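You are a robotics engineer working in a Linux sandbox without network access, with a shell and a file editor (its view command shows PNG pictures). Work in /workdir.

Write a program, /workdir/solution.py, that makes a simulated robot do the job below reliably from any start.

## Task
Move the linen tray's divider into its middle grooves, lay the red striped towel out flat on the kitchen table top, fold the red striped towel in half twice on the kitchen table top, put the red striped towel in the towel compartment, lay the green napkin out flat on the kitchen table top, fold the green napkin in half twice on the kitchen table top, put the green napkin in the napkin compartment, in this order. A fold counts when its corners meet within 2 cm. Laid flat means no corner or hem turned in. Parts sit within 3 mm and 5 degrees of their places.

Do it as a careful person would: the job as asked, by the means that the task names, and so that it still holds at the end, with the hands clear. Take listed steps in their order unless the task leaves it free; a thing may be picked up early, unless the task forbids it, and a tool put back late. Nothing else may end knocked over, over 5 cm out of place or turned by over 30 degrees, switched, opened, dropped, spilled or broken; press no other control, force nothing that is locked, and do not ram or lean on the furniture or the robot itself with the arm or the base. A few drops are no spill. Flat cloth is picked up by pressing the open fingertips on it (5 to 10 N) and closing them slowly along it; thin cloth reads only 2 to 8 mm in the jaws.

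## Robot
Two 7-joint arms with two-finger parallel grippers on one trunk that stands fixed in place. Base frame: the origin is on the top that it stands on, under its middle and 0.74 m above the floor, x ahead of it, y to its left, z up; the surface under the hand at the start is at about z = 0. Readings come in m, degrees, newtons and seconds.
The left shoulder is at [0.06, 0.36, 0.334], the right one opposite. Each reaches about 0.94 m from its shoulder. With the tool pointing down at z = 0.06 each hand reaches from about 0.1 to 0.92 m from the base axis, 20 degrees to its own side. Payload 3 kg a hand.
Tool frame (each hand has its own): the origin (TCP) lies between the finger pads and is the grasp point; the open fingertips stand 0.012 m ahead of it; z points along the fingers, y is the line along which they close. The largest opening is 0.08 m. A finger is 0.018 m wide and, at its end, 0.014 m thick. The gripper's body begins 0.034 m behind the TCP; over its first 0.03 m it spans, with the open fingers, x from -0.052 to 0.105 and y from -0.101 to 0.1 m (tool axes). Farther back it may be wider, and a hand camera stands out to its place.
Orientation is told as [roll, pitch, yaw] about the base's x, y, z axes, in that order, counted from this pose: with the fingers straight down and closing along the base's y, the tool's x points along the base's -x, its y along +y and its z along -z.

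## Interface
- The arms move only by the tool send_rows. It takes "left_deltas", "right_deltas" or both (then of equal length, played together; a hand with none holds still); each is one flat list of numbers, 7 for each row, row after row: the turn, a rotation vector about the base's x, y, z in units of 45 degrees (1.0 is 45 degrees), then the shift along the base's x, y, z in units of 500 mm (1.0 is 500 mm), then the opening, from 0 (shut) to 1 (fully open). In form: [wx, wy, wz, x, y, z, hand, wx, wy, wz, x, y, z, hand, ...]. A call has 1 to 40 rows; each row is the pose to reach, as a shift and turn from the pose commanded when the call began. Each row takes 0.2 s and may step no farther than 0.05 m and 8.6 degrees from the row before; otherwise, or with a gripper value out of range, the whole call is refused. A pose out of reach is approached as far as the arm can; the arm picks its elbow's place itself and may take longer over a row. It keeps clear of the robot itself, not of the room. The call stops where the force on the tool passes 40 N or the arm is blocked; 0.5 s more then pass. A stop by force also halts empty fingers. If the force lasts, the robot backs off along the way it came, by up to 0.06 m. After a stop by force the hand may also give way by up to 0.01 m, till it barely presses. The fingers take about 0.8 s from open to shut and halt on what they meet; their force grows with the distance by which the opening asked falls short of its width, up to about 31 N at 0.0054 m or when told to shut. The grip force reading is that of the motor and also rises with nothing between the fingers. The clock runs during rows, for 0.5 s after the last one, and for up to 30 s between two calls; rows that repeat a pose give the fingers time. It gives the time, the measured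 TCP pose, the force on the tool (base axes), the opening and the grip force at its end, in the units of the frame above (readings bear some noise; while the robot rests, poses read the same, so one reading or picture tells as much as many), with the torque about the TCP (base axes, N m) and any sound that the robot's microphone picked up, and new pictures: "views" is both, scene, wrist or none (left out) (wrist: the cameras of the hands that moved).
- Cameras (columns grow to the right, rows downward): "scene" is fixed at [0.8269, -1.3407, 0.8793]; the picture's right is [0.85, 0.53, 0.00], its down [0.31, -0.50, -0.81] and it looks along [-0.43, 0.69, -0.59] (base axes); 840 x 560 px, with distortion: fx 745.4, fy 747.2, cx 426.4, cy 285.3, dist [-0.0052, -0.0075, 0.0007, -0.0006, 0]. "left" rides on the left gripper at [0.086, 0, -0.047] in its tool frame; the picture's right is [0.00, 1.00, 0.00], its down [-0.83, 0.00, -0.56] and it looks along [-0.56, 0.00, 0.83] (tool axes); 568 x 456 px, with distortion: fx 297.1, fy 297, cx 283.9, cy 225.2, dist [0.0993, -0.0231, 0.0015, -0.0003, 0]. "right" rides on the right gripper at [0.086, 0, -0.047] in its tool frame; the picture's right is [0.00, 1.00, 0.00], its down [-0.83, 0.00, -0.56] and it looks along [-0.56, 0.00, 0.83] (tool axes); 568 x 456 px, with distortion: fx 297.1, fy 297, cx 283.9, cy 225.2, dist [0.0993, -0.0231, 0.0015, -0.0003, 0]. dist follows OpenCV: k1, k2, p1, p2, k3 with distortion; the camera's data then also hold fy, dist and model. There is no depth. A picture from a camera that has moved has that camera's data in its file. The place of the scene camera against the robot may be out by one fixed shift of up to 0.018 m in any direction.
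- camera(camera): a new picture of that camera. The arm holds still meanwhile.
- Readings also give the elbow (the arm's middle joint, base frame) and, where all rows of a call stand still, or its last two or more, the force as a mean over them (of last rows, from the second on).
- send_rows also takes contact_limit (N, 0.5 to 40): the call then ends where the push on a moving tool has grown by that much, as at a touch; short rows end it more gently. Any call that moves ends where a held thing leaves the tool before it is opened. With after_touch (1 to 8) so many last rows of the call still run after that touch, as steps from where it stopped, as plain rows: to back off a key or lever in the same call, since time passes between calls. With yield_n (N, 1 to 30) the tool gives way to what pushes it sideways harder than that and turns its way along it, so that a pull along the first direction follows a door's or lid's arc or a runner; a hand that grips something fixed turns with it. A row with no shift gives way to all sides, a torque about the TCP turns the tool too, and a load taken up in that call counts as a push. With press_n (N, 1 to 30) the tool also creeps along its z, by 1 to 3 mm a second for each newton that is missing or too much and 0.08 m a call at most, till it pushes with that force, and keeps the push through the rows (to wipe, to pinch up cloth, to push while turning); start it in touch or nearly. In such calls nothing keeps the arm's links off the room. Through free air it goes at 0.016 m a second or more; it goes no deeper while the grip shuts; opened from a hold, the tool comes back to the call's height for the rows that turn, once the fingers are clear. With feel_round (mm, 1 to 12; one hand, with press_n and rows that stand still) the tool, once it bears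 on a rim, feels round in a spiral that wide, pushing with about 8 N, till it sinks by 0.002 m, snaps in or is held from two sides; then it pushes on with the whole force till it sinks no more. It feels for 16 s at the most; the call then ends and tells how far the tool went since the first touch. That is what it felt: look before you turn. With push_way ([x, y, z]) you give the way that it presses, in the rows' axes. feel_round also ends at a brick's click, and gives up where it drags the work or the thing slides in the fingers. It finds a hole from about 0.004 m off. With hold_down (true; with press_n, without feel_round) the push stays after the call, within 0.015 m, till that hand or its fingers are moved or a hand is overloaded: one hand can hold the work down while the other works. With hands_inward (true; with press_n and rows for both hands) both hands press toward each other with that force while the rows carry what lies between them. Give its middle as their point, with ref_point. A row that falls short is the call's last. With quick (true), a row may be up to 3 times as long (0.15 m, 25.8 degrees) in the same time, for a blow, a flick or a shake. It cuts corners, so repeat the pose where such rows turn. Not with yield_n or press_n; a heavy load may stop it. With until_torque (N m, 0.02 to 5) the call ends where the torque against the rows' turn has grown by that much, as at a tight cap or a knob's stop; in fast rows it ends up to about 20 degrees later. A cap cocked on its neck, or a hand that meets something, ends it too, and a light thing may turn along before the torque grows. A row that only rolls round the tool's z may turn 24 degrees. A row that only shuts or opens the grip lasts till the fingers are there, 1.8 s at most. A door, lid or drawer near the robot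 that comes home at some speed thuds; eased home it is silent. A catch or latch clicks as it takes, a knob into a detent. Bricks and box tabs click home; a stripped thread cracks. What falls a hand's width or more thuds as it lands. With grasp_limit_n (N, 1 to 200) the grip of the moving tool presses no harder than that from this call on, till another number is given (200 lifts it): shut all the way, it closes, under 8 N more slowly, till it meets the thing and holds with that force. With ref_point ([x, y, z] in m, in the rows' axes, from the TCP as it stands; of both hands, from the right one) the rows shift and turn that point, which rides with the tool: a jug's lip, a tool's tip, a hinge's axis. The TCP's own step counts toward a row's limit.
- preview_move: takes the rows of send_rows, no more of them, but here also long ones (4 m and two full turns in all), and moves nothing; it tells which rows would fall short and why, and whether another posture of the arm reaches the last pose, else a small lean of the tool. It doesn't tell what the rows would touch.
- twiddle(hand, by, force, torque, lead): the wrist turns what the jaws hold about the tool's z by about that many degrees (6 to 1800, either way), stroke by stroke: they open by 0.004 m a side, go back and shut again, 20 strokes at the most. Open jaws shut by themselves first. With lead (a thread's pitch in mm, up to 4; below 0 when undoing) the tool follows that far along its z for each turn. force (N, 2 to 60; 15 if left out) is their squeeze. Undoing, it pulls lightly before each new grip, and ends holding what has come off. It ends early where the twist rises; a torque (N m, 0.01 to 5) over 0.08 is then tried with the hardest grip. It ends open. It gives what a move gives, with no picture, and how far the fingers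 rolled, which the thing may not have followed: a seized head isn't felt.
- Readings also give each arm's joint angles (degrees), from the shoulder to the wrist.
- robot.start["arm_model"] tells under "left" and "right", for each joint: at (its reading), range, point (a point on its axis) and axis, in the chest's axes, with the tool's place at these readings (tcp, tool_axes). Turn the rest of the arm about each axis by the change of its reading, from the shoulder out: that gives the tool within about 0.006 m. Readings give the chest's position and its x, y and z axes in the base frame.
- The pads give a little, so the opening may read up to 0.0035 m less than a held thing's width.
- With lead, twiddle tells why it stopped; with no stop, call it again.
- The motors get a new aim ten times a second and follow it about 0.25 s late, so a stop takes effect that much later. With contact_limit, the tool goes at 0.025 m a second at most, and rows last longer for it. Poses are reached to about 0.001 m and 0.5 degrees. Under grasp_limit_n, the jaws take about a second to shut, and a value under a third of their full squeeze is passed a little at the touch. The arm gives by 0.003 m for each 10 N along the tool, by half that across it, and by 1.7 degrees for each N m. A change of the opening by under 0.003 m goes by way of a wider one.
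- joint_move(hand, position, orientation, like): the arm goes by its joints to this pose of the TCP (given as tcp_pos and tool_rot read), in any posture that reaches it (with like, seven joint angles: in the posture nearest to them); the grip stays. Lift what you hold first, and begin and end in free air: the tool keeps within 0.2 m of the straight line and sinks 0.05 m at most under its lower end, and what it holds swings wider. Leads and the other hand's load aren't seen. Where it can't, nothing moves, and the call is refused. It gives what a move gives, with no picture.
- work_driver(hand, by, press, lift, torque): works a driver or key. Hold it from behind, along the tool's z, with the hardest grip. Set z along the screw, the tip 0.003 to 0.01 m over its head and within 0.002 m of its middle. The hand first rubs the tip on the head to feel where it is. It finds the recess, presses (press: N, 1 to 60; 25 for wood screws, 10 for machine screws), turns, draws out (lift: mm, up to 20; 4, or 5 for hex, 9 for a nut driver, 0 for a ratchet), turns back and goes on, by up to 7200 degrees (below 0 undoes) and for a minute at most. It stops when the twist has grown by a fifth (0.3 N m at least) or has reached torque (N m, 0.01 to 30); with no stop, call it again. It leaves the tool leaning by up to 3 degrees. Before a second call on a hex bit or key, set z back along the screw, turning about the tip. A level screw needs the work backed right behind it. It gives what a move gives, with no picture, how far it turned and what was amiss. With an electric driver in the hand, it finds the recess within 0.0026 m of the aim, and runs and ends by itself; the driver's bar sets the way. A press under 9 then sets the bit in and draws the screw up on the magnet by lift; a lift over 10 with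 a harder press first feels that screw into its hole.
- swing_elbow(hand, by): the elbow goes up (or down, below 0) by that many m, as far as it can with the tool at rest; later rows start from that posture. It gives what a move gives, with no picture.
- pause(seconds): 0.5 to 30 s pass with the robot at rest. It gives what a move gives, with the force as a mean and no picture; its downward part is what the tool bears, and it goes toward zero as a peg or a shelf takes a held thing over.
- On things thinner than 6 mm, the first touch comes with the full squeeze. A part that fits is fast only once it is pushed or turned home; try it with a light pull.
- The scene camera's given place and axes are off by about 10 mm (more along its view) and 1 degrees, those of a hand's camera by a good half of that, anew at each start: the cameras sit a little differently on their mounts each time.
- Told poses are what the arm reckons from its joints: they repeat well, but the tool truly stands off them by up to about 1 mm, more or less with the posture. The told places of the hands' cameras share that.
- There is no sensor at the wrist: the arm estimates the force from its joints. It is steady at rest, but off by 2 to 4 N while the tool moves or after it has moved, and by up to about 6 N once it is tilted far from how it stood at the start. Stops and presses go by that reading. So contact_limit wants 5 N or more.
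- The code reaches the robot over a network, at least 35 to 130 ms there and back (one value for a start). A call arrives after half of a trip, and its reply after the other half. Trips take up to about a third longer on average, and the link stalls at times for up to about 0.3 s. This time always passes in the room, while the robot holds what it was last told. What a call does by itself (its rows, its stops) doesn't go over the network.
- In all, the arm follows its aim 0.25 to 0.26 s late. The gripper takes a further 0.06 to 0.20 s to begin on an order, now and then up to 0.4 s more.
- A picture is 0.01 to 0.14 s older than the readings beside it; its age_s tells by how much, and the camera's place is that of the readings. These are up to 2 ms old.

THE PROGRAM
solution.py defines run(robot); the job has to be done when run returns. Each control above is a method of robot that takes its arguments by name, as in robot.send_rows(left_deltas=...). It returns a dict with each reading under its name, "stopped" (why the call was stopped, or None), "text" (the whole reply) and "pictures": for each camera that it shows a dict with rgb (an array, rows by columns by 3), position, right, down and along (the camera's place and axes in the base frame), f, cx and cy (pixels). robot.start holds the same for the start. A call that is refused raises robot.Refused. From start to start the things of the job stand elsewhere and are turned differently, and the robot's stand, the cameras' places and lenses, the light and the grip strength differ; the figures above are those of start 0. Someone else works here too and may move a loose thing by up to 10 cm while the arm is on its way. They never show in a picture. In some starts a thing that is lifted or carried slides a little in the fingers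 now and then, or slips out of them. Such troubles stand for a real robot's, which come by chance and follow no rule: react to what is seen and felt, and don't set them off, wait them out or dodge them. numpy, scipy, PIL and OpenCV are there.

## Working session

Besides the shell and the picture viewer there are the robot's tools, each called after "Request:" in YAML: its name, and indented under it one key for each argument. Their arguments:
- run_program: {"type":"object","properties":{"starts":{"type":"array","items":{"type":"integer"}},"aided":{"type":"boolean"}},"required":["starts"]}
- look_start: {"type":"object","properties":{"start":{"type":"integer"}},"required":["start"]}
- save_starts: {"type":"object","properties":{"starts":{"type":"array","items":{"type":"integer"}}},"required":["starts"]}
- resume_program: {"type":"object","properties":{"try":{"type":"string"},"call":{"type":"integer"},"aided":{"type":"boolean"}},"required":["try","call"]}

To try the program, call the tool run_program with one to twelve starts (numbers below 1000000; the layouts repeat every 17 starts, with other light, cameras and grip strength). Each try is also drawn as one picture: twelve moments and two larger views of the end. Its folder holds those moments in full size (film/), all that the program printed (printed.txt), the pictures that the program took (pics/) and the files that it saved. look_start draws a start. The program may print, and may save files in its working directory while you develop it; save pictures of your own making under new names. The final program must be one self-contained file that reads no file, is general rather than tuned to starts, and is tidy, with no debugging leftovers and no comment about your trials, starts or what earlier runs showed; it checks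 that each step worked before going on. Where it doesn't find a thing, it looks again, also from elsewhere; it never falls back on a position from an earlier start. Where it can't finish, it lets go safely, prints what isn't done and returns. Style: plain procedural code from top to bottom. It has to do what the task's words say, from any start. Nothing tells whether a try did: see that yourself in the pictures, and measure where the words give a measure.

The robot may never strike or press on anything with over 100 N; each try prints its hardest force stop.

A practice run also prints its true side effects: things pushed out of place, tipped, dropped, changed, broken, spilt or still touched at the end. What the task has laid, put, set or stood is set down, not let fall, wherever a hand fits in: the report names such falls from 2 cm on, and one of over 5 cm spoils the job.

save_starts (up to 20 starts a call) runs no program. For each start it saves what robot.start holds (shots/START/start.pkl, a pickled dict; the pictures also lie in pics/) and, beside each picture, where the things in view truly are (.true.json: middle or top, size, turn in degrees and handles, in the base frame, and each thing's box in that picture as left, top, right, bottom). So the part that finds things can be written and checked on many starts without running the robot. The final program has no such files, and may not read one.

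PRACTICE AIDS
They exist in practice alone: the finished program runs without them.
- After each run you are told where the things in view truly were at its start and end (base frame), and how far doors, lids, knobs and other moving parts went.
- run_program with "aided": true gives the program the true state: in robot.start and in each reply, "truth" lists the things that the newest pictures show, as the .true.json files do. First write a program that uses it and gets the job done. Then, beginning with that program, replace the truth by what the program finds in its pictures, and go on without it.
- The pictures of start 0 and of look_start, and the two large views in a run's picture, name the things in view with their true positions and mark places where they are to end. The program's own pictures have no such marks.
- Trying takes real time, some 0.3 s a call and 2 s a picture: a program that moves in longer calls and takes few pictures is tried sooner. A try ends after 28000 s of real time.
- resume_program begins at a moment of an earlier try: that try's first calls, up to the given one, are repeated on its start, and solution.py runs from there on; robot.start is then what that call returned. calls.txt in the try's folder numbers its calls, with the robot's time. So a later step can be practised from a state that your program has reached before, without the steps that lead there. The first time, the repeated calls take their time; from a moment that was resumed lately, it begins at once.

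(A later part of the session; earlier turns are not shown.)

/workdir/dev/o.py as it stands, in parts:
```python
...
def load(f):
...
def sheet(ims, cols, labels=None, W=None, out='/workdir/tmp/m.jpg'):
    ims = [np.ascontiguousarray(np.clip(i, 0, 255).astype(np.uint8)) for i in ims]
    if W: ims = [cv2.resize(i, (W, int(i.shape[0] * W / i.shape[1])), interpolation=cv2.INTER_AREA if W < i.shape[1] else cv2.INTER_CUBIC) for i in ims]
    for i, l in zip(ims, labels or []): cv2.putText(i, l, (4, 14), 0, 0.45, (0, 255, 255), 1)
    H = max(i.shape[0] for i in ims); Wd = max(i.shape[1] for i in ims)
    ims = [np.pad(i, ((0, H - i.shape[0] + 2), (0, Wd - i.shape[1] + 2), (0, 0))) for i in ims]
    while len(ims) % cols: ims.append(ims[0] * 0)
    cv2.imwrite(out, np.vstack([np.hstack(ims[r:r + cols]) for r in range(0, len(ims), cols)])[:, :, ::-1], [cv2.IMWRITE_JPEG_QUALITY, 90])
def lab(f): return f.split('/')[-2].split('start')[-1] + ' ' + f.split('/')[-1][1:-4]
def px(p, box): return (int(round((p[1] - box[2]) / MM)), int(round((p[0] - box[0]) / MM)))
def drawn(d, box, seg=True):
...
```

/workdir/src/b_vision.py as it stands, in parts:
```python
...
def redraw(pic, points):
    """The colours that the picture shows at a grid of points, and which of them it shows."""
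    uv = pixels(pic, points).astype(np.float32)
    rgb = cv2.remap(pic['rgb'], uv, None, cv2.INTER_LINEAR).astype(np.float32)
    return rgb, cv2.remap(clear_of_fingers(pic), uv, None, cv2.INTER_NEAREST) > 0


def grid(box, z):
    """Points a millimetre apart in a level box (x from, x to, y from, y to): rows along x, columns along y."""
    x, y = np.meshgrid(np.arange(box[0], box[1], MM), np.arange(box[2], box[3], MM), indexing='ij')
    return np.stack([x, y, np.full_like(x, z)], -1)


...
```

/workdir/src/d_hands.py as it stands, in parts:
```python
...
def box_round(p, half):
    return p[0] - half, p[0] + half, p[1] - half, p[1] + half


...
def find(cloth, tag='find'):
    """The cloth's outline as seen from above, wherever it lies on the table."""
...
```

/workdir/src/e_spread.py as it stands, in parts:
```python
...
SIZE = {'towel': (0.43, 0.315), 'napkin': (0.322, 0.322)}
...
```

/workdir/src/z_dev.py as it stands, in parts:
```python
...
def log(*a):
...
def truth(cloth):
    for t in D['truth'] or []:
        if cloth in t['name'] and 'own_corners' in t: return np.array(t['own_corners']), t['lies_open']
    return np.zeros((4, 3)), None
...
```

```bash
cd /workdir/dev; python s.py 016 0,1,2,3,4,5,6,7,8,9,10,11 | grep -E "==|hang" | sed -E 's/UNFLIP \[[^ ]*//g; s/\(40N\) //g' | cut -c1-200; ls ../runs | tail -60 | tr '\n' ' '
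```

```text
== 0 lane: 0,cloth: towel,two: [0.05,8,6],open: 0.02,low: 0.02,plow: [0.04,0,0]
  30s[N 0.27] e0.5 R22 hang.547 e0.9 L27 T.458 next0.8 R25 T.424 T.436 hung 
  139s[N 0.37] e0.1 L25 hang.484 e3.4 * R43 T.471 next3.1 RX133 * T.343 hung 
  496s[N 0.26] e2.0 * R19 hang.378 e2.4 L25 T.336 next3.2 R21 TB ^^^^^^^^^^^^^^^^^^^^^^ SystemError: dev clock cap 
== 1 lane: 1,cloth: napkin,two: [0.05,8,6],open: 0.02,low: 0.02,plow: [0.03,0,-6]
  45s[N 0.2] e0.5 R25 hang.368 e0.4 L23 T.373 next3.2 R23 T.255 T.262 hung  
  270s[N 0.77] heminf e0.7 R23 hang.372 e1.5 * L21 T.388 next2.6 * R23 T.265 hung 
  430s[N 0.71] heminf e0.6 R21 hang.393 e0.4 L16 T.437 next2.6 R28 T.284 hung
== 2 lane: 2,cloth: towel,two: [0.06,10,7],open: 0.05,low: 0.02,plow: [0.04,0,-12]
  23s[N 0.27] e0.6 R29 hang.381 e3.1 LX115 hang.490 e2.1 R18 T.511 next2.3 R25 T.387 hung 
  430s[N 0.26] e0.7 * R36 hang.211 e0.3 Lmiss e7.1 Lmiss e7.2 * L65 hang.314 e0.8 R25 hang.541 e0.8 TB ^^^^^^^^^^^^^^^^^^^^^^ SystemError: dev clock cap 
== 3 lane: 3,cloth: napkin,two: [0.06,10,7],open: 0.05,low: 0.02,plow: [0.04,0,0]
  26s[N 0.21] e0.4 * * R17 hang.479 e1.6 L22 T.446 next2.4 R22 T.235 T.238 hung  
  281s[N 0.75] heminf e0.3 R22 hang.395 e1.4 * L31 T.365 next3.0 R22 T.240 hung 
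== 4 lane: 4,cloth: towel,two: [0.05,16,6],open: 0.02,low: 0.032,plow: [0.04,7,0]
  66s[N 0.29] e0.4 R23 hang.461 e0.1 L27 hang.462 e1.7 R23 T.385 next0.9 R27 T.403 hung 
  333s[2 0.27] e0.3 * R66 * hang.234 e2.6 L23 hang.453 e1.2 R27 T.438 nextinf !no second corner of the towel could be taken! 
  468s[N 0.26] e0.4 * L31 hang.353 e1.5 R23 hang.561 e1.1 * L23 T.487 TB ^^^^^^^^^^^^^^^^^^^^^^ SystemError: dev clock cap 
== 5 lane: 5,cloth: napkin,two: [0.05,16,6],open: 0.02,low: 0.032,plow: [0.04,0,-12]
  26s[N 0.2] e0.2 R21 hang.364 e0.4 L18 T.359 nextinf !no second corner of the napkin could be taken! 
  112s[N 0.27] e1.0 R21 hang.344 e0.3 L21 hang.319 e0.3 R23 hang.406 e0.2 L21 T.350 next3.9 R21 T.245 hung 
  289s[N 0.52] e0.5 R21 hang.403 e0.7 * L31 T.378 next1.7 * R23 T.277 hung  
  411s[N 0.31] e1.9 L23 hang.399 (reach:row 5 (row 5: meet the other arm; short by 0.0) (reach:row 1 (row 1: meet the other arm; short by 0.0) !out of reach! 
  468s[N 0.2] e0.5 R21 hang.365 e0.8 Lmiss e1.5 L23 T.354 next2.7 R23 T.265 TB ^^^^^^^^^^^^^^^^^^^^^^ SystemError: dev clock cap 
== 6 lane: 6,cloth: towel,two: [0.05,8,6],open: 0.02,low: 0.02,plow: [0.03,0,-6]
  27s[N 0.3] e1.0 R25 hang.479 e3.1 * L39 T.458 next2.1 R25 T.359 hung 
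  178s[N 0.66] heminf e1.3 L34 hang.454 e1.2 * R28 hang.418 e3.5 L59 T.406 next2.4 * R25 T.351 hung  
  336s[N 0.7] heminf e0.4 L34 hang.452 e0.4 R2 hang.520 e0.3 L28 T.453 next1.8 * R25 T.399 hung 
  475s[N 0.54] e0.4 R2 hang.467 e1.6 L31 hang.464 e5.0 * R28 T.446 TB ^^^^^^^^^^^^^^^^^^^^^^ SystemError: dev clock cap 
== 7 lane: 7,cloth: napkin,two: [0.05,8,6],open: 0.02,low: 0.02,plow: [0.04,0,0]
  24s[N 0.17] e0.6 R21 hang.413 e0.7 L17 T.411 next0.2 R19 T.301 hung  
  460s[N 0.47] e0.6 L25 hang.296 e0.4 * R21 hang.361 e0.3 L19 T.314 next3.8 R19 T.228 hung TB ^^^^^^^^^^^^^^^^^^^^^^ SystemError: dev clock cap 
== 8 lane: 8,cloth: towel,two: [0.06,10,7],open: 0.05,low: 0.02,plow: [0.04,0,0]
  28s[N 0.32] e0.4 R32 hang.469 e2.0 L35 T.414 T.432 next3.0 R24 T.359 hung 
  336s[N 0.19] e0.4 R21 hang.365 e2.2 L21 T.402 next1.1 R21 T.292 hung  
== 9 lane: 9,cloth: napkin,two: [0.06,10,7],open: 0.05,low: 0.02,plow: [0.04,0,-12]
  25s[N 0.18] e0.7 R19 hang.369 e0.5 L22 T.385 next2.8 * R22 T.29 hung  
  445s[N 0.19] e0.6 * R24 hang.433 e0.4 L26 T.359 next4.0 R29 T.218 hung
== 10 lane: 10,cloth: towel,two: [0.05,16,6],open: 0.02,low: 0.032,plow: [0.04,0,-12]
  46s[N 0.35] e0.8 R22 hang.513 e0.5 * L32 T.407 next0.6 R26 T.424 hung  
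  162s[N 0.49] e0.3 L22 hang.512 e1.3 R28 T.403 nextinf !no second corner of the towel could be taken! 
  251s[N 0.24] e0.6 * * R32 hang.453 e0.9 L32 hang.442 e0.6 R18 T.353 next2.4 * R24 T.439 hung 
  408s[N 0.55] e0.3 L2 hang.503 e2.2 R56 * T.478 next2.6 R24 T.372 T.376 hung 
== 11 lane: 11,cloth: napkin,two: [0.05,16,6],open: 0.02,low: 0.032,plow: [0.04,7,0]
  26s[N 0.18] e0.2 R17 hang.458 e0.8 L2 T.423 next0.9 R2 T.277 hung  
  413s[N 0.48] e0.4 L2 hang.308 e1.2 RX112 hang.418 e0.2 L2 T.462 next2.4 R27 T.274 hung
013_start0 013_start1 013_start10 013_start11 013_start2 013_start3 013_start4 013_start5 013_start6 013_start7 013_start8 013_start9 014_start0 014_start1 014_start10 014_start11 014_start2 014_start3 014_start4 014_start5 014_start6 014_start7 014_start8 014_start9 015_start0 015_start1 015_start2 015_start3 015_start4 015_start5 016_start0 016_start1 016_start10 016_start11 016_start2 016_start3 016_start4 016_start5 016_start6 016_start7 016_start8 016_start9 017_start2 018_start8 019_start8 020_start8 021_start8 022_start8 023_start0 023_start1 023_start10 023_start11 023_start2 023_start3 023_start4 023_start5 023_start6 023_start7 023_start8 023_start9 
```

```bash
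cd /workdir; ls runs/023_start0; cat dev/l.py; python dev/l.py 023 0,2,1,10 "ZIP|TWO|!!.*left the tool" 420 2>/dev/null || (cd dev; python l.py 023 0,2,1,10 "ZIP|TWO" 420)
```

```text
calls.txt
film
film.png
log.txt
pics
printed.txt
s001_left_cal.pkl
s002_right_cal.pkl
s003_left_cal.pkl
s004_right_cal.pkl
s005_left_cal.pkl
s006_right_cal.pkl
s007_right_edge.pkl
s008_left_tray.pkl
s009_right_find.pkl
s010_right_find.pkl
s011_right_hover.pkl
s012_left_rough.pkl
s013_left_trail.pkl
s014_left_hover.pkl
s015_right_rough.pkl
s016_right_trail.pkl
s017_right_hover.pkl
s018_right_diag.pkl
s019_right_hover.pkl
s020_left_find.pkl
s021_right_hover.pkl
s022_left_hover.pkl
s023_right_out.pkl
s024_left_find.pkl
s025_right_hover.pkl
s026_left_hover.pkl
s027_left_find.pkl
s028_right_hover.pkl
s029_left_hover.pkl
s030_left_hung.pkl
s031_left_laid.pkl
s032_left_find.pkl
s033_right_hover.pkl
s034_left_hover.pkl
s035_right_ridge.pkl
s036_right_two.pkl
s037_left_find.pkl
s038_left_hover.pkl
s039_right_rough.pkl
s040_right_trail.pkl
s041_right_hover.pkl
s042_left_rough.pkl
s043_left_trail.pkl
s044_left_hover.pkl
s045_right_diag.pkl
s046_right_hover.pkl
s047_left_find.pkl
s048_right_hover.pkl
s049_left_rough.pkl
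s050_left_trail.pkl
s051_left_hover.pkl
s052_right_rough.pkl
s053_right_trail.pkl
s054_right_hover.pkl
s055_right_diag.pkl
s056_left_find.pkl
s057_left_hover.pkl
s058_right_rough.pkl
s059_right_trail.pkl
s060_right_hover.pkl
s061_left_rough.pkl
s062_left_trail.pkl
s063_left_hover.pkl
s064_right_diag.pkl
s065_left_find.pkl
s066_right_hover.pkl
s067_left_rough.pkl
s068_left_trail.pkl
s069_left_hover.pkl
s070_right_rough.pkl
s071_right_trail.pkl
s072_right_hover.pkl
solution.py
import re,sys
# usage: l.py run starts(comma) include-regex [width]
run=sys.argv[1]; inc=sys.argv[3]; W=int(sys.argv[4]) if len(sys.argv)>4 else 220
for k in sys.argv[2].split(','):
    t=open(f'/workdir/runs/{int(run):03d}_start{k}/log.txt').read()
    t=re.sub(r'\n(?!\[\d+s )',' ',t); t=re.sub(r'\s{2,}',' ',t); t=t.replace('np.float64','').replace('array','').replace(', ',',').replace(' ,',',').replace('0.','.')
    print('==',k)
    for l in t.split('\n'):
        if re.search(inc,l): print(re.sub(r'^\[\d+s ','[',l)[:W])
== 0
[297.4 c147] ZIP .0078 [[.604,.188,.001],[.29,.192,.001],[.296,.185,.004],[.594,.191,.018]]
[301.3 c150] TWO .0025 .0036 [[.604,.188,.001],[.29,.191,.001],[.308,.172,.002],[.585,.178,.013]]
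== 2
[101.1 c53] !! stopped in row 7 (right hand): the held thing left the tool; the commanded pose is now the measured one [] R [.494,.228,.016] [0,0,79] F[0,-1,1] w.0194 g1 q[32,63,29,75,-33,51,-9]
[343.6 c164] ZIP .0133 [[.586,.184,.001],[.293,.188,.001],[.29,.197,.003],[.567,.179,.01]]
[344.9 c165] !! stopped in row 4 (right hand): the held thing left the tool; the commanded pose is now the measured one [] R [.444,.248,.018] [0,-15,87] F[0,-1,0] w.0126 g9 q[50,51,7,93,7,21,-39]
[682.1 c322] ZIP .0079 [[.303,.193,.003],[.612,.219,.006],[.607,.183,.006],[.305,.194,.011]]
[685.9 c325] TWO .0022 .0025 [[.302,.193,.005],[.612,.218,.005],[.6,.168,.003],[.321,.17,.009]]
== 1
[285.9 c142] ZIP .0074 [[.598,.173,.005],[.6,.197,.001],[.314,.16,.004],[.305,.175,.001]]
[287.9 c145] TWO .0032 .0025 [[.595,.169,.005],[.596,.187,.001],[.339,.139,.002],[.305,.172,.001]]
[777.4 c388] !! stopped in row 8 (right hand): the held thing left the tool; the commanded pose is now the measured one [] R [.454,.207,.018] [0,-16,91] F[-1,-1,2] w.0064 g1 q[27,53,27,99,-26,21,-24]
== 10
[18.3 c94] !! stopped in row 7 (left hand): the held thing left the tool; the commanded pose is now the measured one [] R [.561,.125,.015] [0,8,92] F[0,0,2] w.0152 g0 q[25,59,26,79,-36,56,-27] L [.551,.495,.014] [0,0,-87] F[-1,0,0] w.0146 g0 q[-2,31,-10,132,17,18,-115]
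[298.3 c151] ZIP .0096 [[.59,.181,.001],[.303,.175,.001],[.299,.185,.009],[.558,.175,.002]]
[299.4 c152] !! stopped in row 3 (right hand): the held thing left the tool; the commanded pose is now the measured one [] R [.442,.255,.018] [0,-15,88] F[0,-1,0] w.009 g0 q[34,56,24,91,-24,24,-20]
[525.2 c259] ZIP .0076 [[.299,.185,.001],[.595,.183,.001],[.596,.18,.003],[.304,.18,.014]]
[529.0 c262] TWO .005 .0042 [[.309,.174,.001],[.588,.175,.001],[.588,.171,.003],[.31,.171,.014]]
```

```bash
cd /workdir/dev; cat > d1.py <<'E'
import o,sys,glob
from o import *
run=sys.argv[1]; lanes=sys.argv[2].split(',')
ims=[];labs=[]
for k in lanes:
    fs=sorted(glob.glob(f'/workdir/runs/{run}_start{k}/s*.pkl'))
    for i,f in enumerate(fs):
        if f.endswith('diag.pkl') and not fs[i-1].endswith('diag.pkl'):
            nxt=next((g for g in fs[i:] if g.endswith('find.pkl')),None)
            for g in (f,nxt):
                if g is None: ims.append(ims[-1]*0); labs.append(''); continue
                d=load(g); im=drawn(d,(0.17,0.68,0.0,0.62),False)
                if g==f:
                    h=next((x for x in fs[i+1:i+2] if x.endswith('hover.pkl')),None)
                    if h: cv2.circle(im,px(pickle.load(open(h,'rb'))['now']['right_tcp_pos'],(0.17,0.68,0.0,0.62)),9,(0,255,0),2)
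                ims.append(im); labs.append(lab(g))
sheet(ims,6,labs,310)
E
python d1.py 023 0,2,4,6,8,10
```

```text
(no output)
```

View /workdir/tmp/m.jpg

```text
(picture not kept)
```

```bash
cd /workdir/dev; python d1.py 023 1,3,5,7,9,11
```

```text
(no output)
```

View /workdir/tmp/m.jpg

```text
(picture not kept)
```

```bash
cd /workdir/dev; python o.py raw 6 310 $(for k in 0 2 6 8 10 1 3 5 7 9 11; do ls ../runs/023_start$k/s*_ridge.pkl ../runs/023_start$k/s*_two.pkl 2>/dev/null| sort; done); python l.py 023 0,2,6,8,10,1,3,5,7,9,11 "STATE [12]|LENIENT|ZIP|TWO|FOLD laid|PLOW|STOWED" 330 | sed -E 's/ F\[[^]]*\]//g; s/ q\[[^]]*\]//g' | cut -c1-240
```

```text
== 0
[259.5 c128] FOLD laid L [.589,.37,.02] [0,-7,-180] w.0025 g31 R [.302,.37,.02] [0,-8,0] w.0025 g31 [[.604,.174,.001],[.29,.177,.001],[.288,.169,.003],[.604,.172,.013]]
[271.3 c134] STATE 1 1 0 .51
[297.4 c147] ZIP .0078 [[.604,.188,.001],[.29,.192,.001],[.296,.185,.004],[.594,.191,.018]]
[301.3 c150] TWO .0025 .0036 [[.604,.188,.001],[.29,.191,.001],[.308,.172,.002],[.585,.178,.013]]
== 2
[316.2 c147] FOLD laid L [.586,.371,.02] [0,-8,-179] w.0025 g35 R [.308,.371,.022] [0,-8,0] w.0025 g30 [[.605,.178,.001],[.29,.178,.001],[.272,.193,.001],[.588,.172,.01]]
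[326.2 c153] LENIENT 1
[343.6 c164] ZIP .0133 [[.586,.184,.001],[.293,.188,.001],[.29,.197,.003],[.567,.179,.01]]
[654.0 c305] FOLD laid L [.588,.37,.021] [0,-8,-179] w.0025 g41 R [.306,.371,.021] [0,-8,0] w.0025 g41 [[.303,.176,.001],[.615,.213,.004],[.612,.173,.002],[.296,.176,.01]]
[665.4 c311] STATE 1 1 0 .51
[682.1 c322] ZIP .0079 [[.303,.193,.003],[.612,.219,.006],[.607,.183,.006],[.305,.194,.011]]
[685.9 c325] TWO .0022 .0025 [[.302,.193,.005],[.612,.218,.005],[.6,.168,.003],[.321,.17,.009]]
== 6
[283.8 c138] FOLD laid L [.589,.37,.02] [0,-8,-179] w.0025 g34 R [.305,.371,.021] [0,-8,0] w.0025 g36 [[.603,.172,.001],[.305,.196,.001],[.283,.174,.003],[.6,.17,.004]]
[295.6 c144] STATE 1 1 0 .53
[313.6 c156] ZIP .0073 [[.596,.184,.001],[.318,.203,.001],[.296,.184,.005],[.594,.181,.004]]
[317.7 c159] TWO .005 .0039 [[.587,.173,.001],[.325,.195,.001],[.304,.173,.005],[.585,.171,.004]]
[327.1 c164] FOLD laid L [.472,.367,.03] [0,-8,-90] w.0042 g30 R [.472,.18,.031] [-20,-8,91] w.0048 g34 [[.613,.17,.018],[.598,.181,.012],[.604,.16,.001],[.612,.169,.022]]
[336.9 c170] STATE 2 2 0 .27
[381.2 c197] PLOW .0039 .0062 [[.621,.17,.018],[.606,.181,.012],[.611,.16,.001],[.618,.168,.022]]
[403.1 c207] STOWED [[[.532,-.204,.026],[.519,-.196,.019],[.525,-.213,.007],[.531,-.202,.029]],.26]
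== 8
[525.9 c249] FOLD laid L [.589,.371,.021] [0,-7,-180] w.0028 g15 R [.302,.37,.02] [0,-7,0] w.0024 g29 [[.286,.177,.001],[.602,.176,.001],[.603,.172,.003],[.29,.17,.011]]
[537.3 c255] STATE 1 1 0 .51
[558.0 c267] ZIP .008 [[.306,.18,.001],[.593,.181,.001],[.593,.181,.003],[.312,.174,.012]]
[562.0 c270] TWO .0049 .0035 [[.308,.176,.001],[.587,.173,.001],[.585,.171,.002],[.311,.171,.012]]
[571.4 c275] FOLD laid L [.472,.371,.03] [0,-7,-90] w.0035 g34 R [.471,.18,.032] [0,-8,89] w.0053 g30 [[.601,.165,.004],[.606,.166,.005],[.604,.164,.006],[.594,.159,.001]]
[582.1 c281] STATE 2 2 0 .25
[624.6 c307] PLOW .0046 .0059 [[.612,.166,.004],[.617,.167,.005],[.613,.164,.006],[.605,.16,.001]]
[645.3 c317] STOWED [[[.529,-.208,.011],[.531,-.207,.013],[.53,-.207,.015],[.523,-.212,.007]],.25]
== 10
[271.2 c134] FOLD laid L [.588,.371,.02] [0,-7,-179] w.0024 g32 R [.304,.37,.02] [0,-8,0] w.0028 g17 [[.605,.173,.001],[.287,.172,.001],[.271,.191,.007],[.588,.171,.002]]
[282.5 c140] LENIENT 1
[298.3 c151] ZIP .0096 [[.59,.181,.001],[.303,.175,.001],[.299,.185,.009],[.558,.175,.002]]
[496.3 c242] FOLD laid L [.589,.37,.02] [0,-7,-179] w.0024 g28 R [.303,.369,.021] [0,-8,0] w.0024 g32 [[.287,.175,.001],[.603,.175,.001],[.605,.169,.002],[.291,.169,.013]]
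[507.9 c248] STATE 1 1 0 .51
[525.2 c259] ZIP .0076 [[.299,.185,.001],[.595,.183,.001],[.596,.18,.003],[.304,.18,.014]]
[529.0 c262] TWO .005 .0042 [[.309,.174,.001],[.588,.175,.001],[.588,.171,.003],[.31,.171,.014]]
[538.1 c267] FOLD laid L [.471,.368,.03] [0,-8,-90] w.004 g27 R [.472,.18,.032] [-20,-7,91] w.005 g30 [[.608,.167,.002],[.614,.17,.005],[.61,.162,.005],[.603,.161,.001]]
[548.5 c273] STATE 2 2 0 .27
[594.6 c299] PLOW .0042 .0064 [[.613,.163,.002],[.616,.166,.013],[.595,.147,.001],[.608,.158,.001]]
[614.0 c309] STOWED [[[.533,-.212,.007],[.536,-.206,.019],[.511,-.224,.012],[.525,-.215,.007]],.27]
== 1
[253.3 c124] FOLD laid L [.592,.315,.02] [0,-8,-179] w.0016 g40 R [.299,.316,.02] [0,-8,0] w.0018 g41 [[.605,.171,.006],[.612,.199,-.001],[.289,.167,.003],[.282,.176,.001]]
[263.4 c130] LENIENT 1
[285.9 c142] ZIP .0074 [[.598,.173,.005],[.6,.197,.001],[.314,.16,.004],[.305,.175,.001]]
[287.9 c145] TWO .0032 .0025 [[.595,.169,.005],[.596,.187,.001],[.339,.139,.002],[.305,.172,.001]]
[741.8 c370] FOLD laid L [.592,.315,.02] [0,-8,-179] w.0021 g23 R [.3,.314,.02] [0,-8,0] w.0018 g30 [[.289,.172,.006],[.297,.185,.02],[.617,.194,.013],[.6,.183,.02]]
[752.0 c376] LENIENT 1
== 3
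[305.7 c157] FOLD laid L [.594,.316,.02] [0,-7,-179] w.002 g38 R [.3,.316,.02] [0,-8,0] w.0022 g24 [[.287,.172,.005],[.317,.203,.001],[.609,.171,.003],[.611,.174,.011]]
[316.8 c163] STATE 1 1 0 .5
[337.2 c176] ZIP .0084 [[.304,.179,.004],[.336,.209,.001],[.599,.177,.003],[.599,.181,.011]]
[339.6 c179] TWO .0034 .0022 [[.305,.178,.004],[.337,.208,.001],[.597,.175,.003],[.598,.179,.011]]
[348.7 c184] FOLD laid L [.472,.314,.03] [0,-13,-89] w.0022 g38 R [.472,.179,.029] [-20,-13,92] w.0034 g26 [[.609,.169,.001],[.616,.176,.007],[.617,.171,.009],[.616,.173,.014]]
[358.2 c190] STATE 2 2 0 .26
[395.0 c214] PLOW .0025 .0031 [[.614,.169,.001],[.621,.176,.006],[.622,.171,.009],[.614,.173,.014]]
== 5
[222.1 c109] FOLD laid L [.59,.315,.02] [0,-7,179] w.0018 g44 R [.299,.315,.021] [0,-8,0] w.0021 g23 [[.604,.177,.001],[.604,.169,.001],[.282,.175,.004],[.28,.174,.003]]
[234.2 c116] STATE 1 1 0 .5
[261.2 c132] STATE 1 2 0 .49
== 7
[238.4 c125] FOLD laid L [.592,.316,.02] [0,-8,-179] w.0019 g41 R [.298,.316,.019] [0,-7,0] w.0021 g29 [[.606,.175,.001],[.609,.172,.006],[.286,.172,.003],[.284,.174,.001]]
[249.5 c131] STATE 1 1 0 .5
[274.1 c144] ZIP .008 [[.595,.181,.001],[.598,.179,.006],[.301,.178,.004],[.298,.179,.001]]
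[276.6 c147] TWO .0034 .0025 [[.592,.178,.001],[.596,.176,.005],[.304,.175,.004],[.301,.176,.001]]
[285.7 c152] FOLD laid L [.47,.312,.03] [0,-13,-89] w.0025 g32 R [.47,.179,.031] [-20,-13,92] w.0034 g29 [[.612,.174,.003],[.616,.172,.008],[.607,.172,.001],[.614,.177,.002]]
[295.1 c158] STATE 2 2 0 .26
[333.9 c183] PLOW .0025 .0032 [[.619,.171,.003],[.62,.169,.009],[.614,.169,.001],[.62,.174,.002]]
[355.2 c193] STOWED [[[.321,-.152,.01],[.324,-.145,.02],[.317,-.155,.007],[.321,-.154,.009]],.27]
== 9
[384.7 c206] FOLD laid L [.59,.317,.02] [0,-8,179] w.0022 g22 R [.3,.318,.02] [0,-8,0] w.0022 g22 [[.611,.174,.001],[.606,.172,.002],[.287,.177,.001],[.29,.175,.001]]
[395.2 c212] STATE 1 1 0 .5
[42.7 c225] ZIP .0084 [[.602,.18,.001],[.596,.179,.003],[.303,.179,.005],[.306,.176,.002]]
[423.1 c228] TWO .0038 .0026 [[.597,.174,.001],[.594,.175,.003],[.306,.176,.005],[.308,.173,.002]]
[432.4 c233] FOLD laid L [.471,.315,.031] [0,-13,-89] w.0026 g22 R [.47,.18,.03] [0,-13,89] w.0038 g15 [[.612,.162,.004],[.612,.166,.007],[.603,.166,.001],[.606,.168,.001]]
[441.6 c239] STATE 2 2 0 .25
[476.2 c263] PLOW .0036 .0043 [[.614,.158,.005],[.609,.16,.008],[.604,.161,.001],[.607,.164,.001]]
[496.0 c273] STOWED [[[.315,-.158,.015],[.3,-.161,.016],[.307,-.156,.008],[.309,-.153,.008]],.26]
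== 11
[258.4 c125] FOLD laid L [.593,.315,.02] [0,-8,-179] w.002 g40 R [.299,.316,.02] [0,-7,0] w.002 g20 [[.609,.17,.001],[.609,.17,.002],[.282,.172,.001],[.298,.188,.001]]
[268.1 c131] STATE 1 1 0 .5
[285.3 c142] ZIP .0082 [[.598,.177,.001],[.598,.177,.002],[.294,.181,.001],[.309,.197,.001]]
[287.7 c145] TWO .0034 .0027 [[.593,.171,.001],[.593,.172,.002],[.298,.177,.001],[.313,.193,.001]]
[296.9 c150] FOLD laid L [.472,.31,.03] [0,-13,-89] w.0027 g33 R [.471,.178,.03] [-20,-13,92] w.0034 g29 [[.615,.168,.01],[.615,.169,.011],[.61,.167,.001],[.613,.174,.008]]
[306.3 c156] STATE 2 2 0 .26
[342.2 c179] STATE 2 2 0 .26
[353.6 c188] STATE 2 2 0 .26
```

View /workdir/tmp/m.jpg

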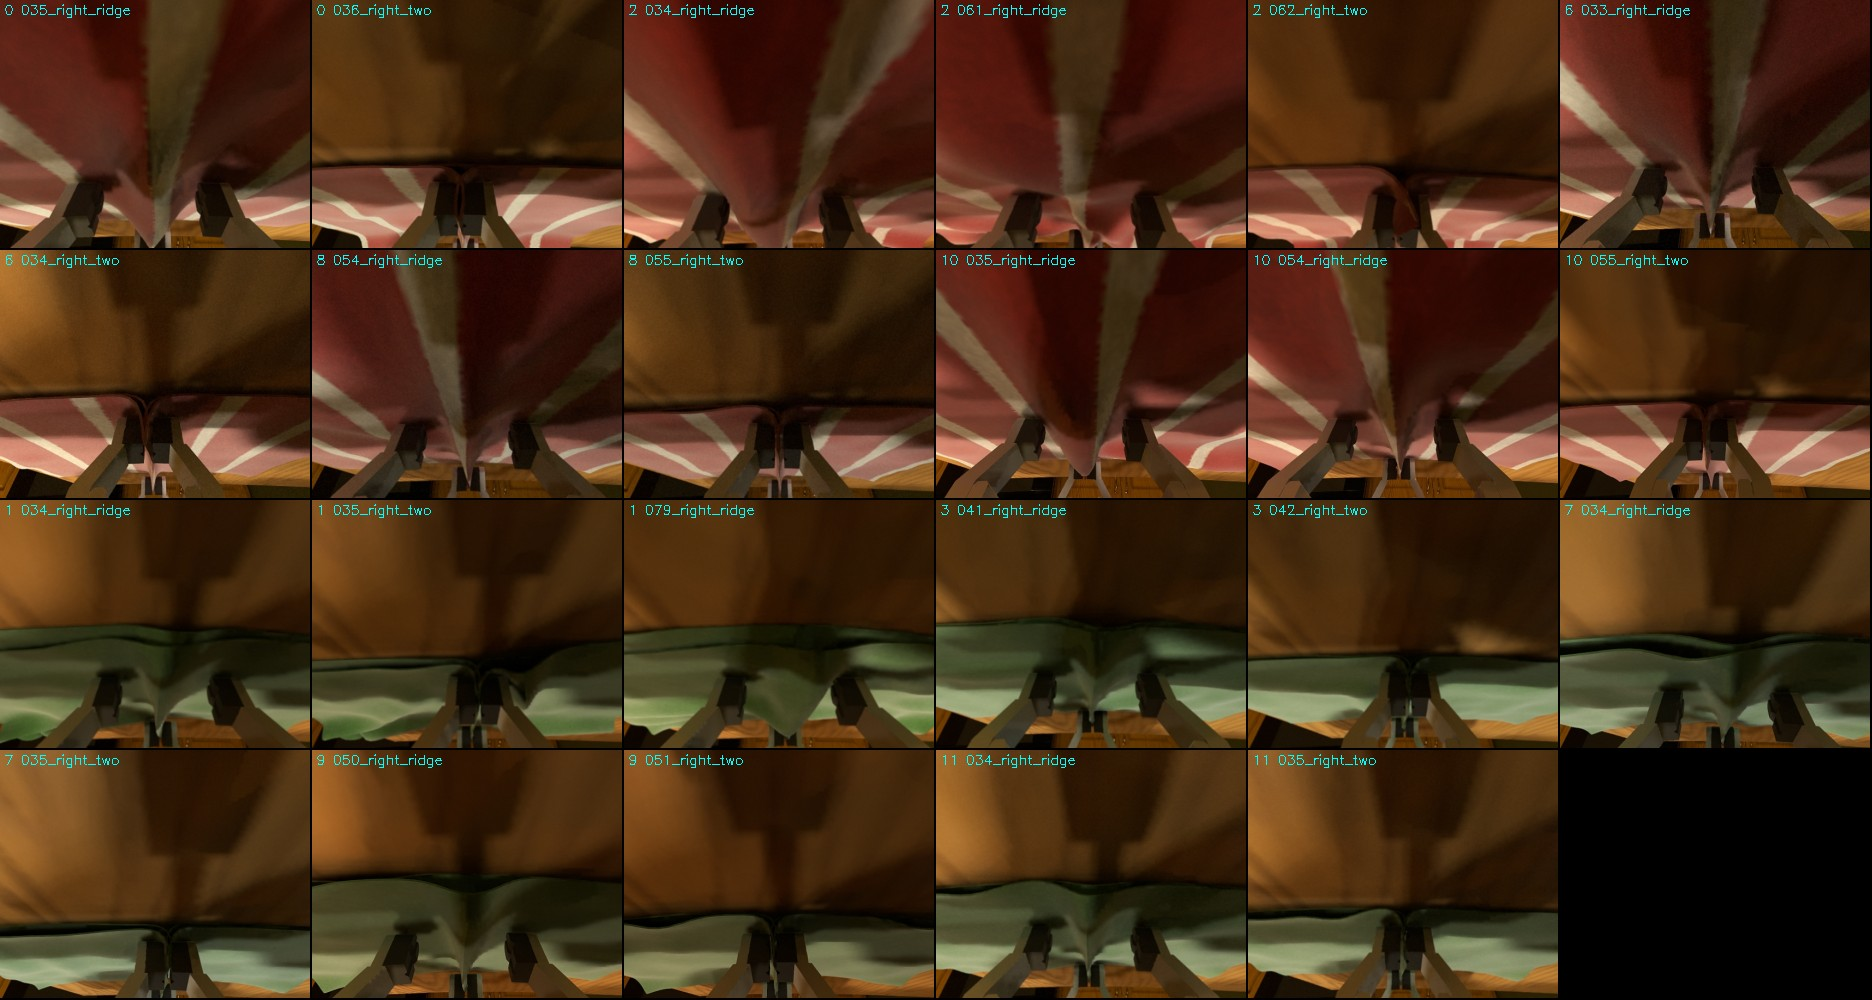

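```bash
cd /workdir/dev; cat > f1.py <<'E'
import re,sys,numpy as np
run=sys.argv[1]
for k in sys.argv[2].split(','):
    t=open(f'/workdir/runs/{int(run):03d}_start{k}/log.txt').read()
    t=re.sub(r'\n(?!\[\d+s )',' ',t); L=t.split('\n')
    def arr(s): return np.array(eval(re.findall(r'\[\[[^\[\]]*\], \[[^\[\]]*\], \[[^\[\]]*\], \[[^\[\]]*\]\]',s)[-1]))
    def P(a): return ' '.join('(%d %d %d)'%tuple(np.round(p*1000)) for p in a)
    last=None; mode=None
    for l in L:
        if ' RECT ' in l: last=l
        if 'STATE 0' in l or 'LENIENT 0' in l:
            m=re.search(r'\]\] (\[[^\]]*\]) (\S+) (\S+) (\S+) (\S+)',last)
            print('==',k,l[:40].split('] ')[1],'miss',m.group(1),'stray',m.group(2),m.group(3),m.group(4)); print('  flat',P(arr(last))); mode=1
        if mode and 'FOLD hung' in l: print('  hung',P(arr(l)))
        if mode and 'FOLD laid' in l: print('  laid',P(arr(l))); mode=2
        if mode==2 and ' RECT ' in l:
            m=re.search(r'\]\] (\[[^\]]*\]) (\S+) (\S+) (\S+) (\S+)',last)
            a=arr(l); d=np.linalg.norm(a[:,None]-a[None],axis=2)+np.eye(4)
            print('  seen',P(a),'gap',np.round(d.min(1).max()*1000),'miss',m.group(1),'stray',m.group(2),m.group(3),m.group(4)); mode=None
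E
python f1.py 023 0,2,6,8,10,1,3,5,7,9,11
```

```text
== 0 STATE 0 0 1 1.0 miss [0.0014, 0.0025, 0.0028, 0.0031] stray 0.0037 0.4296 0.3148
  flat (593 515 11) (282 512 2) (284 80 2) (600 89 12)
  hung (603 72 24) (294 86 25) (293 45 22) (602 46 27)
  laid (604 174 1) (290 177 1) (288 169 3) (604 172 13)
  seen (604 174 1) (290 178 1) (288 170 4) (604 172 13) gap 12.0 miss [0.0012, 0.001, 0.0005, 0.0004] stray 0.0022 0.2191 0.3158
== 2 STATE 0 0 0 0.99 miss [0.0048, 0.0011, 0.0083, 0.001] stray 0.0069 0.4329 0.3084
  flat (598 515 15) (290 518 5) (287 90 1) (604 89 8)
  hung (596 86 28) (301 83 24) (273 68 43) (587 56 22)
  laid (605 178 1) (290 178 1) (272 193 1) (588 172 10)
  seen (605 178 1) (290 178 1) (272 193 1) (588 172 10) gap 23.0 miss [0.0201, 0.0072, 0.0032, 0.0103] stray 0.015 0.2164 0.3187
== 2 STATE 0 0 0 0.99 miss [0.0033, 0.0003, 0.0029, 0.0044] stray 0.0051 0.4289 0.3122
  flat (292 503 1) (601 470 1) (570 47 3) (259 77 9)
  hung (303 74 19) (612 64 51) (613 65 27) (301 50 24)
  laid (303 176 1) (615 213 4) (612 173 2) (296 176 10)
  seen (302 176 1) (615 212 4) (611 172 3) (296 176 10) gap 40.0 miss [0.005, 0.0046, 0.0092, 0.0028] stray 0.0085 0.2146 0.3158
== 6 STATE 0 0 0 1.0 miss [0.0015, 0.004, 0.0032, 0.0046] stray 0.0089 0.4326 0.3142
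  flat (583 507 2) (271 497 11) (270 74 13) (583 73 4)
== 6 STATE 0 1 0 1.0 miss [0.0017, 0.0041, 0.0033, 0.0056] stray 0.0088 0.4326 0.3141
  flat (583 507 2) (271 497 11) (270 74 13) (583 73 4)
  hung (603 63 23) (304 91 28) (293 50 22) (599 53 24)
  laid (603 172 1) (305 196 1) (283 174 3) (600 170 4)
  seen (603 172 1) (305 196 1) (283 174 3) (600 170 4) gap 31.0 miss [0.001, 0.0026, 0.0006, 0.0016] stray 0.0029 0.2169 0.3166
== 8 STATE 0 0 1 1.0 miss [0.0026, 0.0063, 0.0043, 0.0007] stray 0.0052 0.4295 0.3159
  flat (284 507 6) (599 506 1) (597 78 1) (284 82 11)
  hung (290 87 29) (592 62 24) (598 61 25) (294 42 25)
  laid (286 177 1) (602 176 1) (603 172 3) (290 170 11)
  seen (286 177 1) (602 176 1) (603 172 3) (291 170 12) gap 14.0 miss [0.0018, 0.0044, 0.001, 0.0004] stray 0.0058 0.2187 0.3188
== 10 STATE 0 0 1 0.99 miss [0.0035, 0.001, 0.0004, 0.0027] stray 0.0047 0.4323 0.314
  flat (600 512 4) (282 511 1) (283 81 13) (597 77 1)
  hung (600 80 22) (291 86 27) (276 42 46) (581 65 22)
  laid (605 173 1) (287 172 1) (271 191 7) (588 171 2)
  seen (604 173 1) (287 173 1) (272 191 10) (588 171 2) gap 25.0 miss [0.0178, 0.0029, 0.0013, 0.0048] stray 0.0153 0.2164 0.3268
== 10 STATE 0 0 0 0.99 miss [0.0013, 0.0037, 0.0043, 0.0021] stray 0.0098 0.4338 0.315
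  flat (267 501 9) (581 502 1) (583 68 1) (271 72 15)
  hung (293 86 23) (597 66 27) (600 65 20) (301 42 24)
  laid (287 175 1) (603 175 1) (605 169 2) (291 169 13)
  seen (287 175 1) (603 175 1) (605 169 2) (291 169 14) gap 15.0 miss [0.0004, 0.0014, 0.0015, 0.0034] stray 0.0041 0.2182 0.3187
== 1 STATE 0 0 1 1.0 miss [0.0017, 0.0074, 0.0043, 0.0033] stray 0.0052 0.3202 0.3234
  flat (595 478 7) (600 165 1) (274 153 2) (276 472 9)
  hung (602 49 21) (607 51 42) (290 44 22) (285 73 29)
  laid (605 171 6) (612 199 -1) (289 167 3) (282 176 1)
  seen (606 170 6) (613 197 -2) (290 169 3) (283 178 1) gap 29.0 miss [0.004, 0.0078, 0.0131, 0.0027] stray 0.0091 0.1597 0.3234
== 1 STATE 0 0 1 0.98 miss [0.0025, 0.0053, 0.0069, 0.0017] stray 0.0064 0.3139 0.3222
  flat (281 485 9) (277 175 14) (592 166 9) (600 481 1)
  hung (290 67 20) (298 45 32) (615 48 47) (588 62 26)
  laid (289 172 6) (297 185 20) (617 194 13) (600 183 20)
  seen (289 172 5) (298 186 20) (612 192 17) (599 182 20) gap 22.0 miss [0.0008, 0.0178, 0.004, 0.0117] stray 0.0109 0.1582 0.3262
== 3 STATE 0 0 2 1.0 miss [0.0029, 0.0006, 0.0028, 0.0107] stray 0.0089 0.3178 0.3233
  flat (278 155 5) (291 464 24) (600 472 1) (601 156 7)
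  hung (288 49 25) (296 83 30) (606 61 22) (606 58 26)
  laid (287 172 5) (317 203 1) (609 171 3) (611 174 11)
  seen (287 172 5) (318 203 1) (609 171 3) (611 174 11) gap 44.0 miss [0.0026, 0.0031, 0.0006, 0.0004] stray 0.0027 0.1602 0.3248
== 5 STATE 0 0 1 0.97 miss [0.0065, 0.0053, 0.0062, 0.0027] stray 0.0041 0.319 0.3206
  flat (588 466 8) (595 152 1) (273 154 1) (267 469 3)
  hung (601 85 31) (600 67 22) (287 46 24) (282 77 24)
  laid (604 177 1) (604 169 1) (282 175 4) (280 174 3)
  seen (604 177 1) (604 168 1) (282 175 4) (280 174 3) gap 9.0 miss [0.0042, 0.0053, 0.0001, 0.0012] stray 0.0046 0.1606 0.3232
== 7 STATE 0 0 1 1.0 miss [0.0049, 0.0046, 0.0079, 0.0028] stray 0.0052 0.322 0.3238
  flat (595 471 3) (601 159 3) (277 154 2) (274 471 8)
  hung (603 69 23) (605 58 24) (292 42 27) (291 87 27)
  laid (606 175 1) (609 172 6) (286 172 3) (284 174 1)
  seen (606 175 1) (609 172 6) (287 173 3) (284 174 1) gap 7.0 miss [0.0039, 0.0051, 0.0019, 0.0004] stray 0.004 0.1618 0.3266
== 9 STATE 0 0 3 0.99 miss [0.0063, 0.0067, 0.0019, 0.0061] stray 0.0075 0.319 0.3202
  flat (596 472 1) (594 151 2) (273 152 1) (288 459 21)
  hung (605 71 21) (596 62 23) (286 62 26) (299 85 29)
  laid (611 174 1) (606 172 2) (287 177 1) (290 175 1)
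  seen (611 174 1) (606 172 2) (287 177 1) (290 175 1) gap 5.0 miss [0.0082, 0.0077, 0.0017, 0.0002] stray 0.0066 0.1603 0.323
== 11 STATE 0 0 1 0.99 miss [0.0027, 0.0047, 0.0008, 0.0005] stray 0.0036 0.3201 0.3226
  flat (602 473 1) (599 150 1) (272 153 1) (286 474 17)
  hung (606 68 21) (603 66 23) (287 43 22) (296 86 23)
  laid (609 170 1) (609 170 2) (282 172 1) (298 188 1)
  seen (609 170 1) (609 170 2) (282 172 1) (298 188 1) gap 23.0 miss [0.0041, 0.0051, 0.0005, 0.0009] stray 0.0043 0.1607 0.325
```

```bash
cd /workdir/dev; cat > f2.py <<'E'
import re,sys,numpy as np
run=sys.argv[1]; tmax=float(sys.argv[3]) if len(sys.argv)>3 else 1e9
for k in sys.argv[2].split(','):
    t=open(f'/workdir/runs/{int(run):03d}_start{k}/log.txt').read()
    t=re.sub(r'\n(?!\[\d+s )',' ',t); L=t.split('\n'); print('==',k)
    def P(a): return ' '.join('(%d %d %d)'%tuple(np.round(p*1000)) for p in a)
    for l in L:
        m=re.findall(r'\[\[[^\[\]]*\], \[[^\[\]]*\], \[[^\[\]]*\], \[[^\[\]]*\]\]',l)
        h=re.match(r'\[\d+s (\d+)\.\d c\d+\] +(\S+ ?[a-z]*)',l)
        if not h or float(h.group(1))>tmax: continue
        if m and len(eval(m[-1])[0])==3 and not h.group(2).startswith(('HANG','SLID')): print('  ',h.group(1),h.group(2).ljust(10),P(np.array(eval(m[-1]))))
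        elif h.group(2).startswith('PINCH'): print('  ',h.group(1),'  pinch',re.search(r'([LR] \[[^\]]*\] \[[^\]]*\])',l).group(1))
        elif h.group(2).startswith('SLID'): print('  ',h.group(1),'  slid',l.split('SLID')[1][:50])
E
python f2.py 023 3,9 400 | awk '!/pinch/ || $1>130'; python f2.py 023 11 260| awk '!/pinch/ || $1>130'
```

```text
== 3
   23 RECT       (480 -727 1) (501 -607 1) (464 -699 24) (555 -888 3)
   127 NEXT       (444 212 1) (205 153 1) (458 201 2) (411 461 27)
   146   pinch R [0.433, 0.221, 0.014] [0, 0, 96]
   157 hung       (574 364 -171) (678 199 -222) (662 175 66) (658 446 80)
   174 RECT       (540 385 1) (593 208 13) (289 177 18) (332 434 28)
   189   pinch R [0.304, 0.2, 0.015] [0, -9, 5]
   189   pinch L [0.572, 0.227, 0.014] [0, -8, -174]
   199 OUT        (270 464 52) (291 439 341) (288 144 327) (299 155 52)
   211 RECT       (359 465 6) (633 449 -55) (618 148 -55) (367 150 1)
   221   slid  [[-0.0768, 0.0094, 0.0], [-0.0831, 0.0095, 0.0]] 
   226 RECT       (276 473 5) (586 462 24) (598 156 1) (287 159 10)
   242   pinch R [0.307, 0.176, 0.015] [0, -9, 0]
   242   pinch L [0.577, 0.179, 0.015] [0, -8, -179]
   253 OUT        (278 149 36) (270 462 43) (284 469 324) (297 156 332)
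   266 RECT       (332 147 5) (338 457 24) (615 470 -29) (620 161 -40)
   274   slid  [[-0.0545, 0.007, 0.0], [-0.0471, 0.0071, 0.0]] L
   280 RECT       (278 155 5) (291 464 24) (600 472 1) (601 156 7)
   295   pinch R [0.291, 0.315, 0.015] [0, -8, 0]
   295   pinch L [0.584, 0.312, 0.015] [0, -7, 179]
   301 FOLD hung  (288 49 25) (296 83 30) (606 61 22) (606 58 26)
   305 FOLD laid  (287 172 5) (317 203 1) (609 171 3) (611 174 11)
   316 RECT       (287 172 5) (318 203 1) (609 171 3) (611 174 11)
   329   pinch L [0.451, 0.322, 0.016] [0, -14, -89]
   337 ZIP        (304 179 4) (336 209 1) (599 177 3) (599 181 11)
   339 TWO        (305 178 4) (337 208 1) (597 175 3) (598 179 11)
   344 FOLD hung  (621 144 37) (655 164 40) (663 145 30) (669 147 32)
   348 FOLD laid  (609 169 1) (616 176 7) (617 171 9) (616 173 14)
   358 RECT       (608 168 1) (615 175 7) (616 170 9) (614 172 14)
   395   pinch R [0.483, 0.18, 0.017] [0, -14, 92]
   395   pinch L [0.478, 0.303, 0.016] [0, -14, -87]
   395 PLOW       (614 169 1) (621 176 6) (622 171 9) (614 173 14)
== 9
   26 RECT       (449 -729 1) (480 -606 1) (431 -697 22) (529 -884 1)
   131   pinch R [0.503, 0.298, 0.015] [0, -12, 23]
   154 NEXT       (491 218 3) (427 461 11) (453 256 1) (242 141 14)
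   166   pinch R [0.459, 0.231, 0.013] [0, 0, 110]
   178 hung       (670 163 56) (672 466 61) (669 481 -147) (651 209 -198)
   190 RECT       (317 163 4) (322 470 19) (481 532 1) (563 220 10)
   202   pinch R [0.543, 0.239, 0.014] [0, -3, 106]
   202   pinch L [0.465, 0.502, 0.014] [0, 0, -73]
   212 OUT        (281 167 49) (277 478 62) (280 470 308) (288 158 336)
   226 RECT       (353 158 1) (367 468 1) (617 472 -51) (621 162 -54)
   235   slid  [[-0.0812, 0.0019, 0.0], [-0.0916, 0.0022, 0.0]] 
   241 RECT       (275 159 1) (286 470 1) (576 485 1) (590 174 9)
   257   pinch R [0.299, 0.182, 0.014] [0, -9, 3]
   257   pinch L [0.57, 0.198, 0.015] [0, -9, -176]
   268 OUT        (289 155 335) (292 181 45) (279 483 53) (289 456 340)
   282 RECT       (621 161 -51) (347 157 1) (347 479 1) (631 463 -45)
   291   slid  [[-0.0689, -0.0018, 0.0], [-0.0698, -0.0018, 0.0]
   296 RECT       (600 156 1) (280 155 1) (278 477 1) (588 462 21)
   310   pinch R [0.303, 0.18, 0.014] [0, -9, 0]
   310   pinch L [0.577, 0.179, 0.015] [0, -9, -179]
   321 OUT        (281 479 322) (294 161 312) (275 140 51) (263 449 50)
   338 RECT       (618 479 -29) (613 165 -60) (351 134 1) (342 441 20)
   347   slid  [[-0.0781, 0.0165, 0.0], [-0.0571, 0.0176, 0.0]] 
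   353 RECT       (596 472 1) (594 151 2) (273 152 1) (288 459 21)
   373   pinch R [0.289, 0.308, 0.014] [0, -8, 0]
   375   pinch L [0.579, 0.308, 0.015] [0, -8, -179]
   380 FOLD hung  (605 71 21) (596 62 23) (286 62 26) (299 85 29)
   384 FOLD laid  (611 174 1) (606 172 2) (287 177 1) (290 175 1)
   395 RECT       (611 174 1) (606 172 2) (287 177 1) (290 175 1)
== 11
   26 RECT       (429 -718 1) (467 -613 1) (404 -693 11) (468 -877 1)
   119 NEXT       (479 233 1) (199 149 6) (494 217 1) (431 499 14)
   136   pinch R [0.465, 0.233, 0.014] [0, 0, 104]
   147 hung       (653 442 -227) (643 138 -209) (662 156 61) (657 473 68)
   164 RECT       (593 453 1) (575 132 1) (311 150 2) (317 472 3)
   176   pinch R [0.553, 0.158, 0.014] [0, 0, 86]
   176   pinch L [0.569, 0.43, 0.014] [0, 0, -93]
   187 OUT        (282 475 322) (295 152 309) (284 141 47) (261 460 44)
   199 RECT       (614 481 -35) (614 161 -65) (351 134 1) (338 455 17)
   208   slid  [[-0.0777, 0.0172, 0.0], [-0.0599, 0.0179, 0.0]] 
   213 RECT       (602 473 1) (599 150 1) (272 153 1) (286 474 17)
   248   pinch R [0.293, 0.314, 0.015] [0, -7, 0]
   248   pinch L [0.585, 0.306, 0.015] [0, -8, 179]
   253 FOLD hung  (606 68 21) (603 66 23) (287 43 22) (296 86 23)
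   258 FOLD laid  (609 170 1) (609 170 2) (282 172 1) (298 188 1)
```

```bash
cd /workdir/dev; cat > z1.py <<'E'
import o,sys,glob
from o import *
# zoom on the four true corners in the 'find' pictures whose cloth lies > 0.95 open
ims=[];labs=[]
for k in sys.argv[2].split(','):
    for f in sorted(glob.glob(f'/workdir/runs/{sys.argv[1]}_start{k}/s*find.pkl')):
        d=load(f)
        for cloth in SIZE:
            c,op=truth(cloth)
            if op and op>0.95:
                for p in c:
                    if p[2]>float(sys.argv[3]):
                        ims.append(redraw(d['pic'],grid(box_round(p,0.06),0.002))[0]*1.6); labs.append(lab(f)[:6]+' %d %d %d'%tuple(p*1000))
sheet(ims,8,labs,230)
E
python z1.py 023 0,2,6,8,10,1,3,5,7,9,11 0.0105
```

```text
(no output)
```

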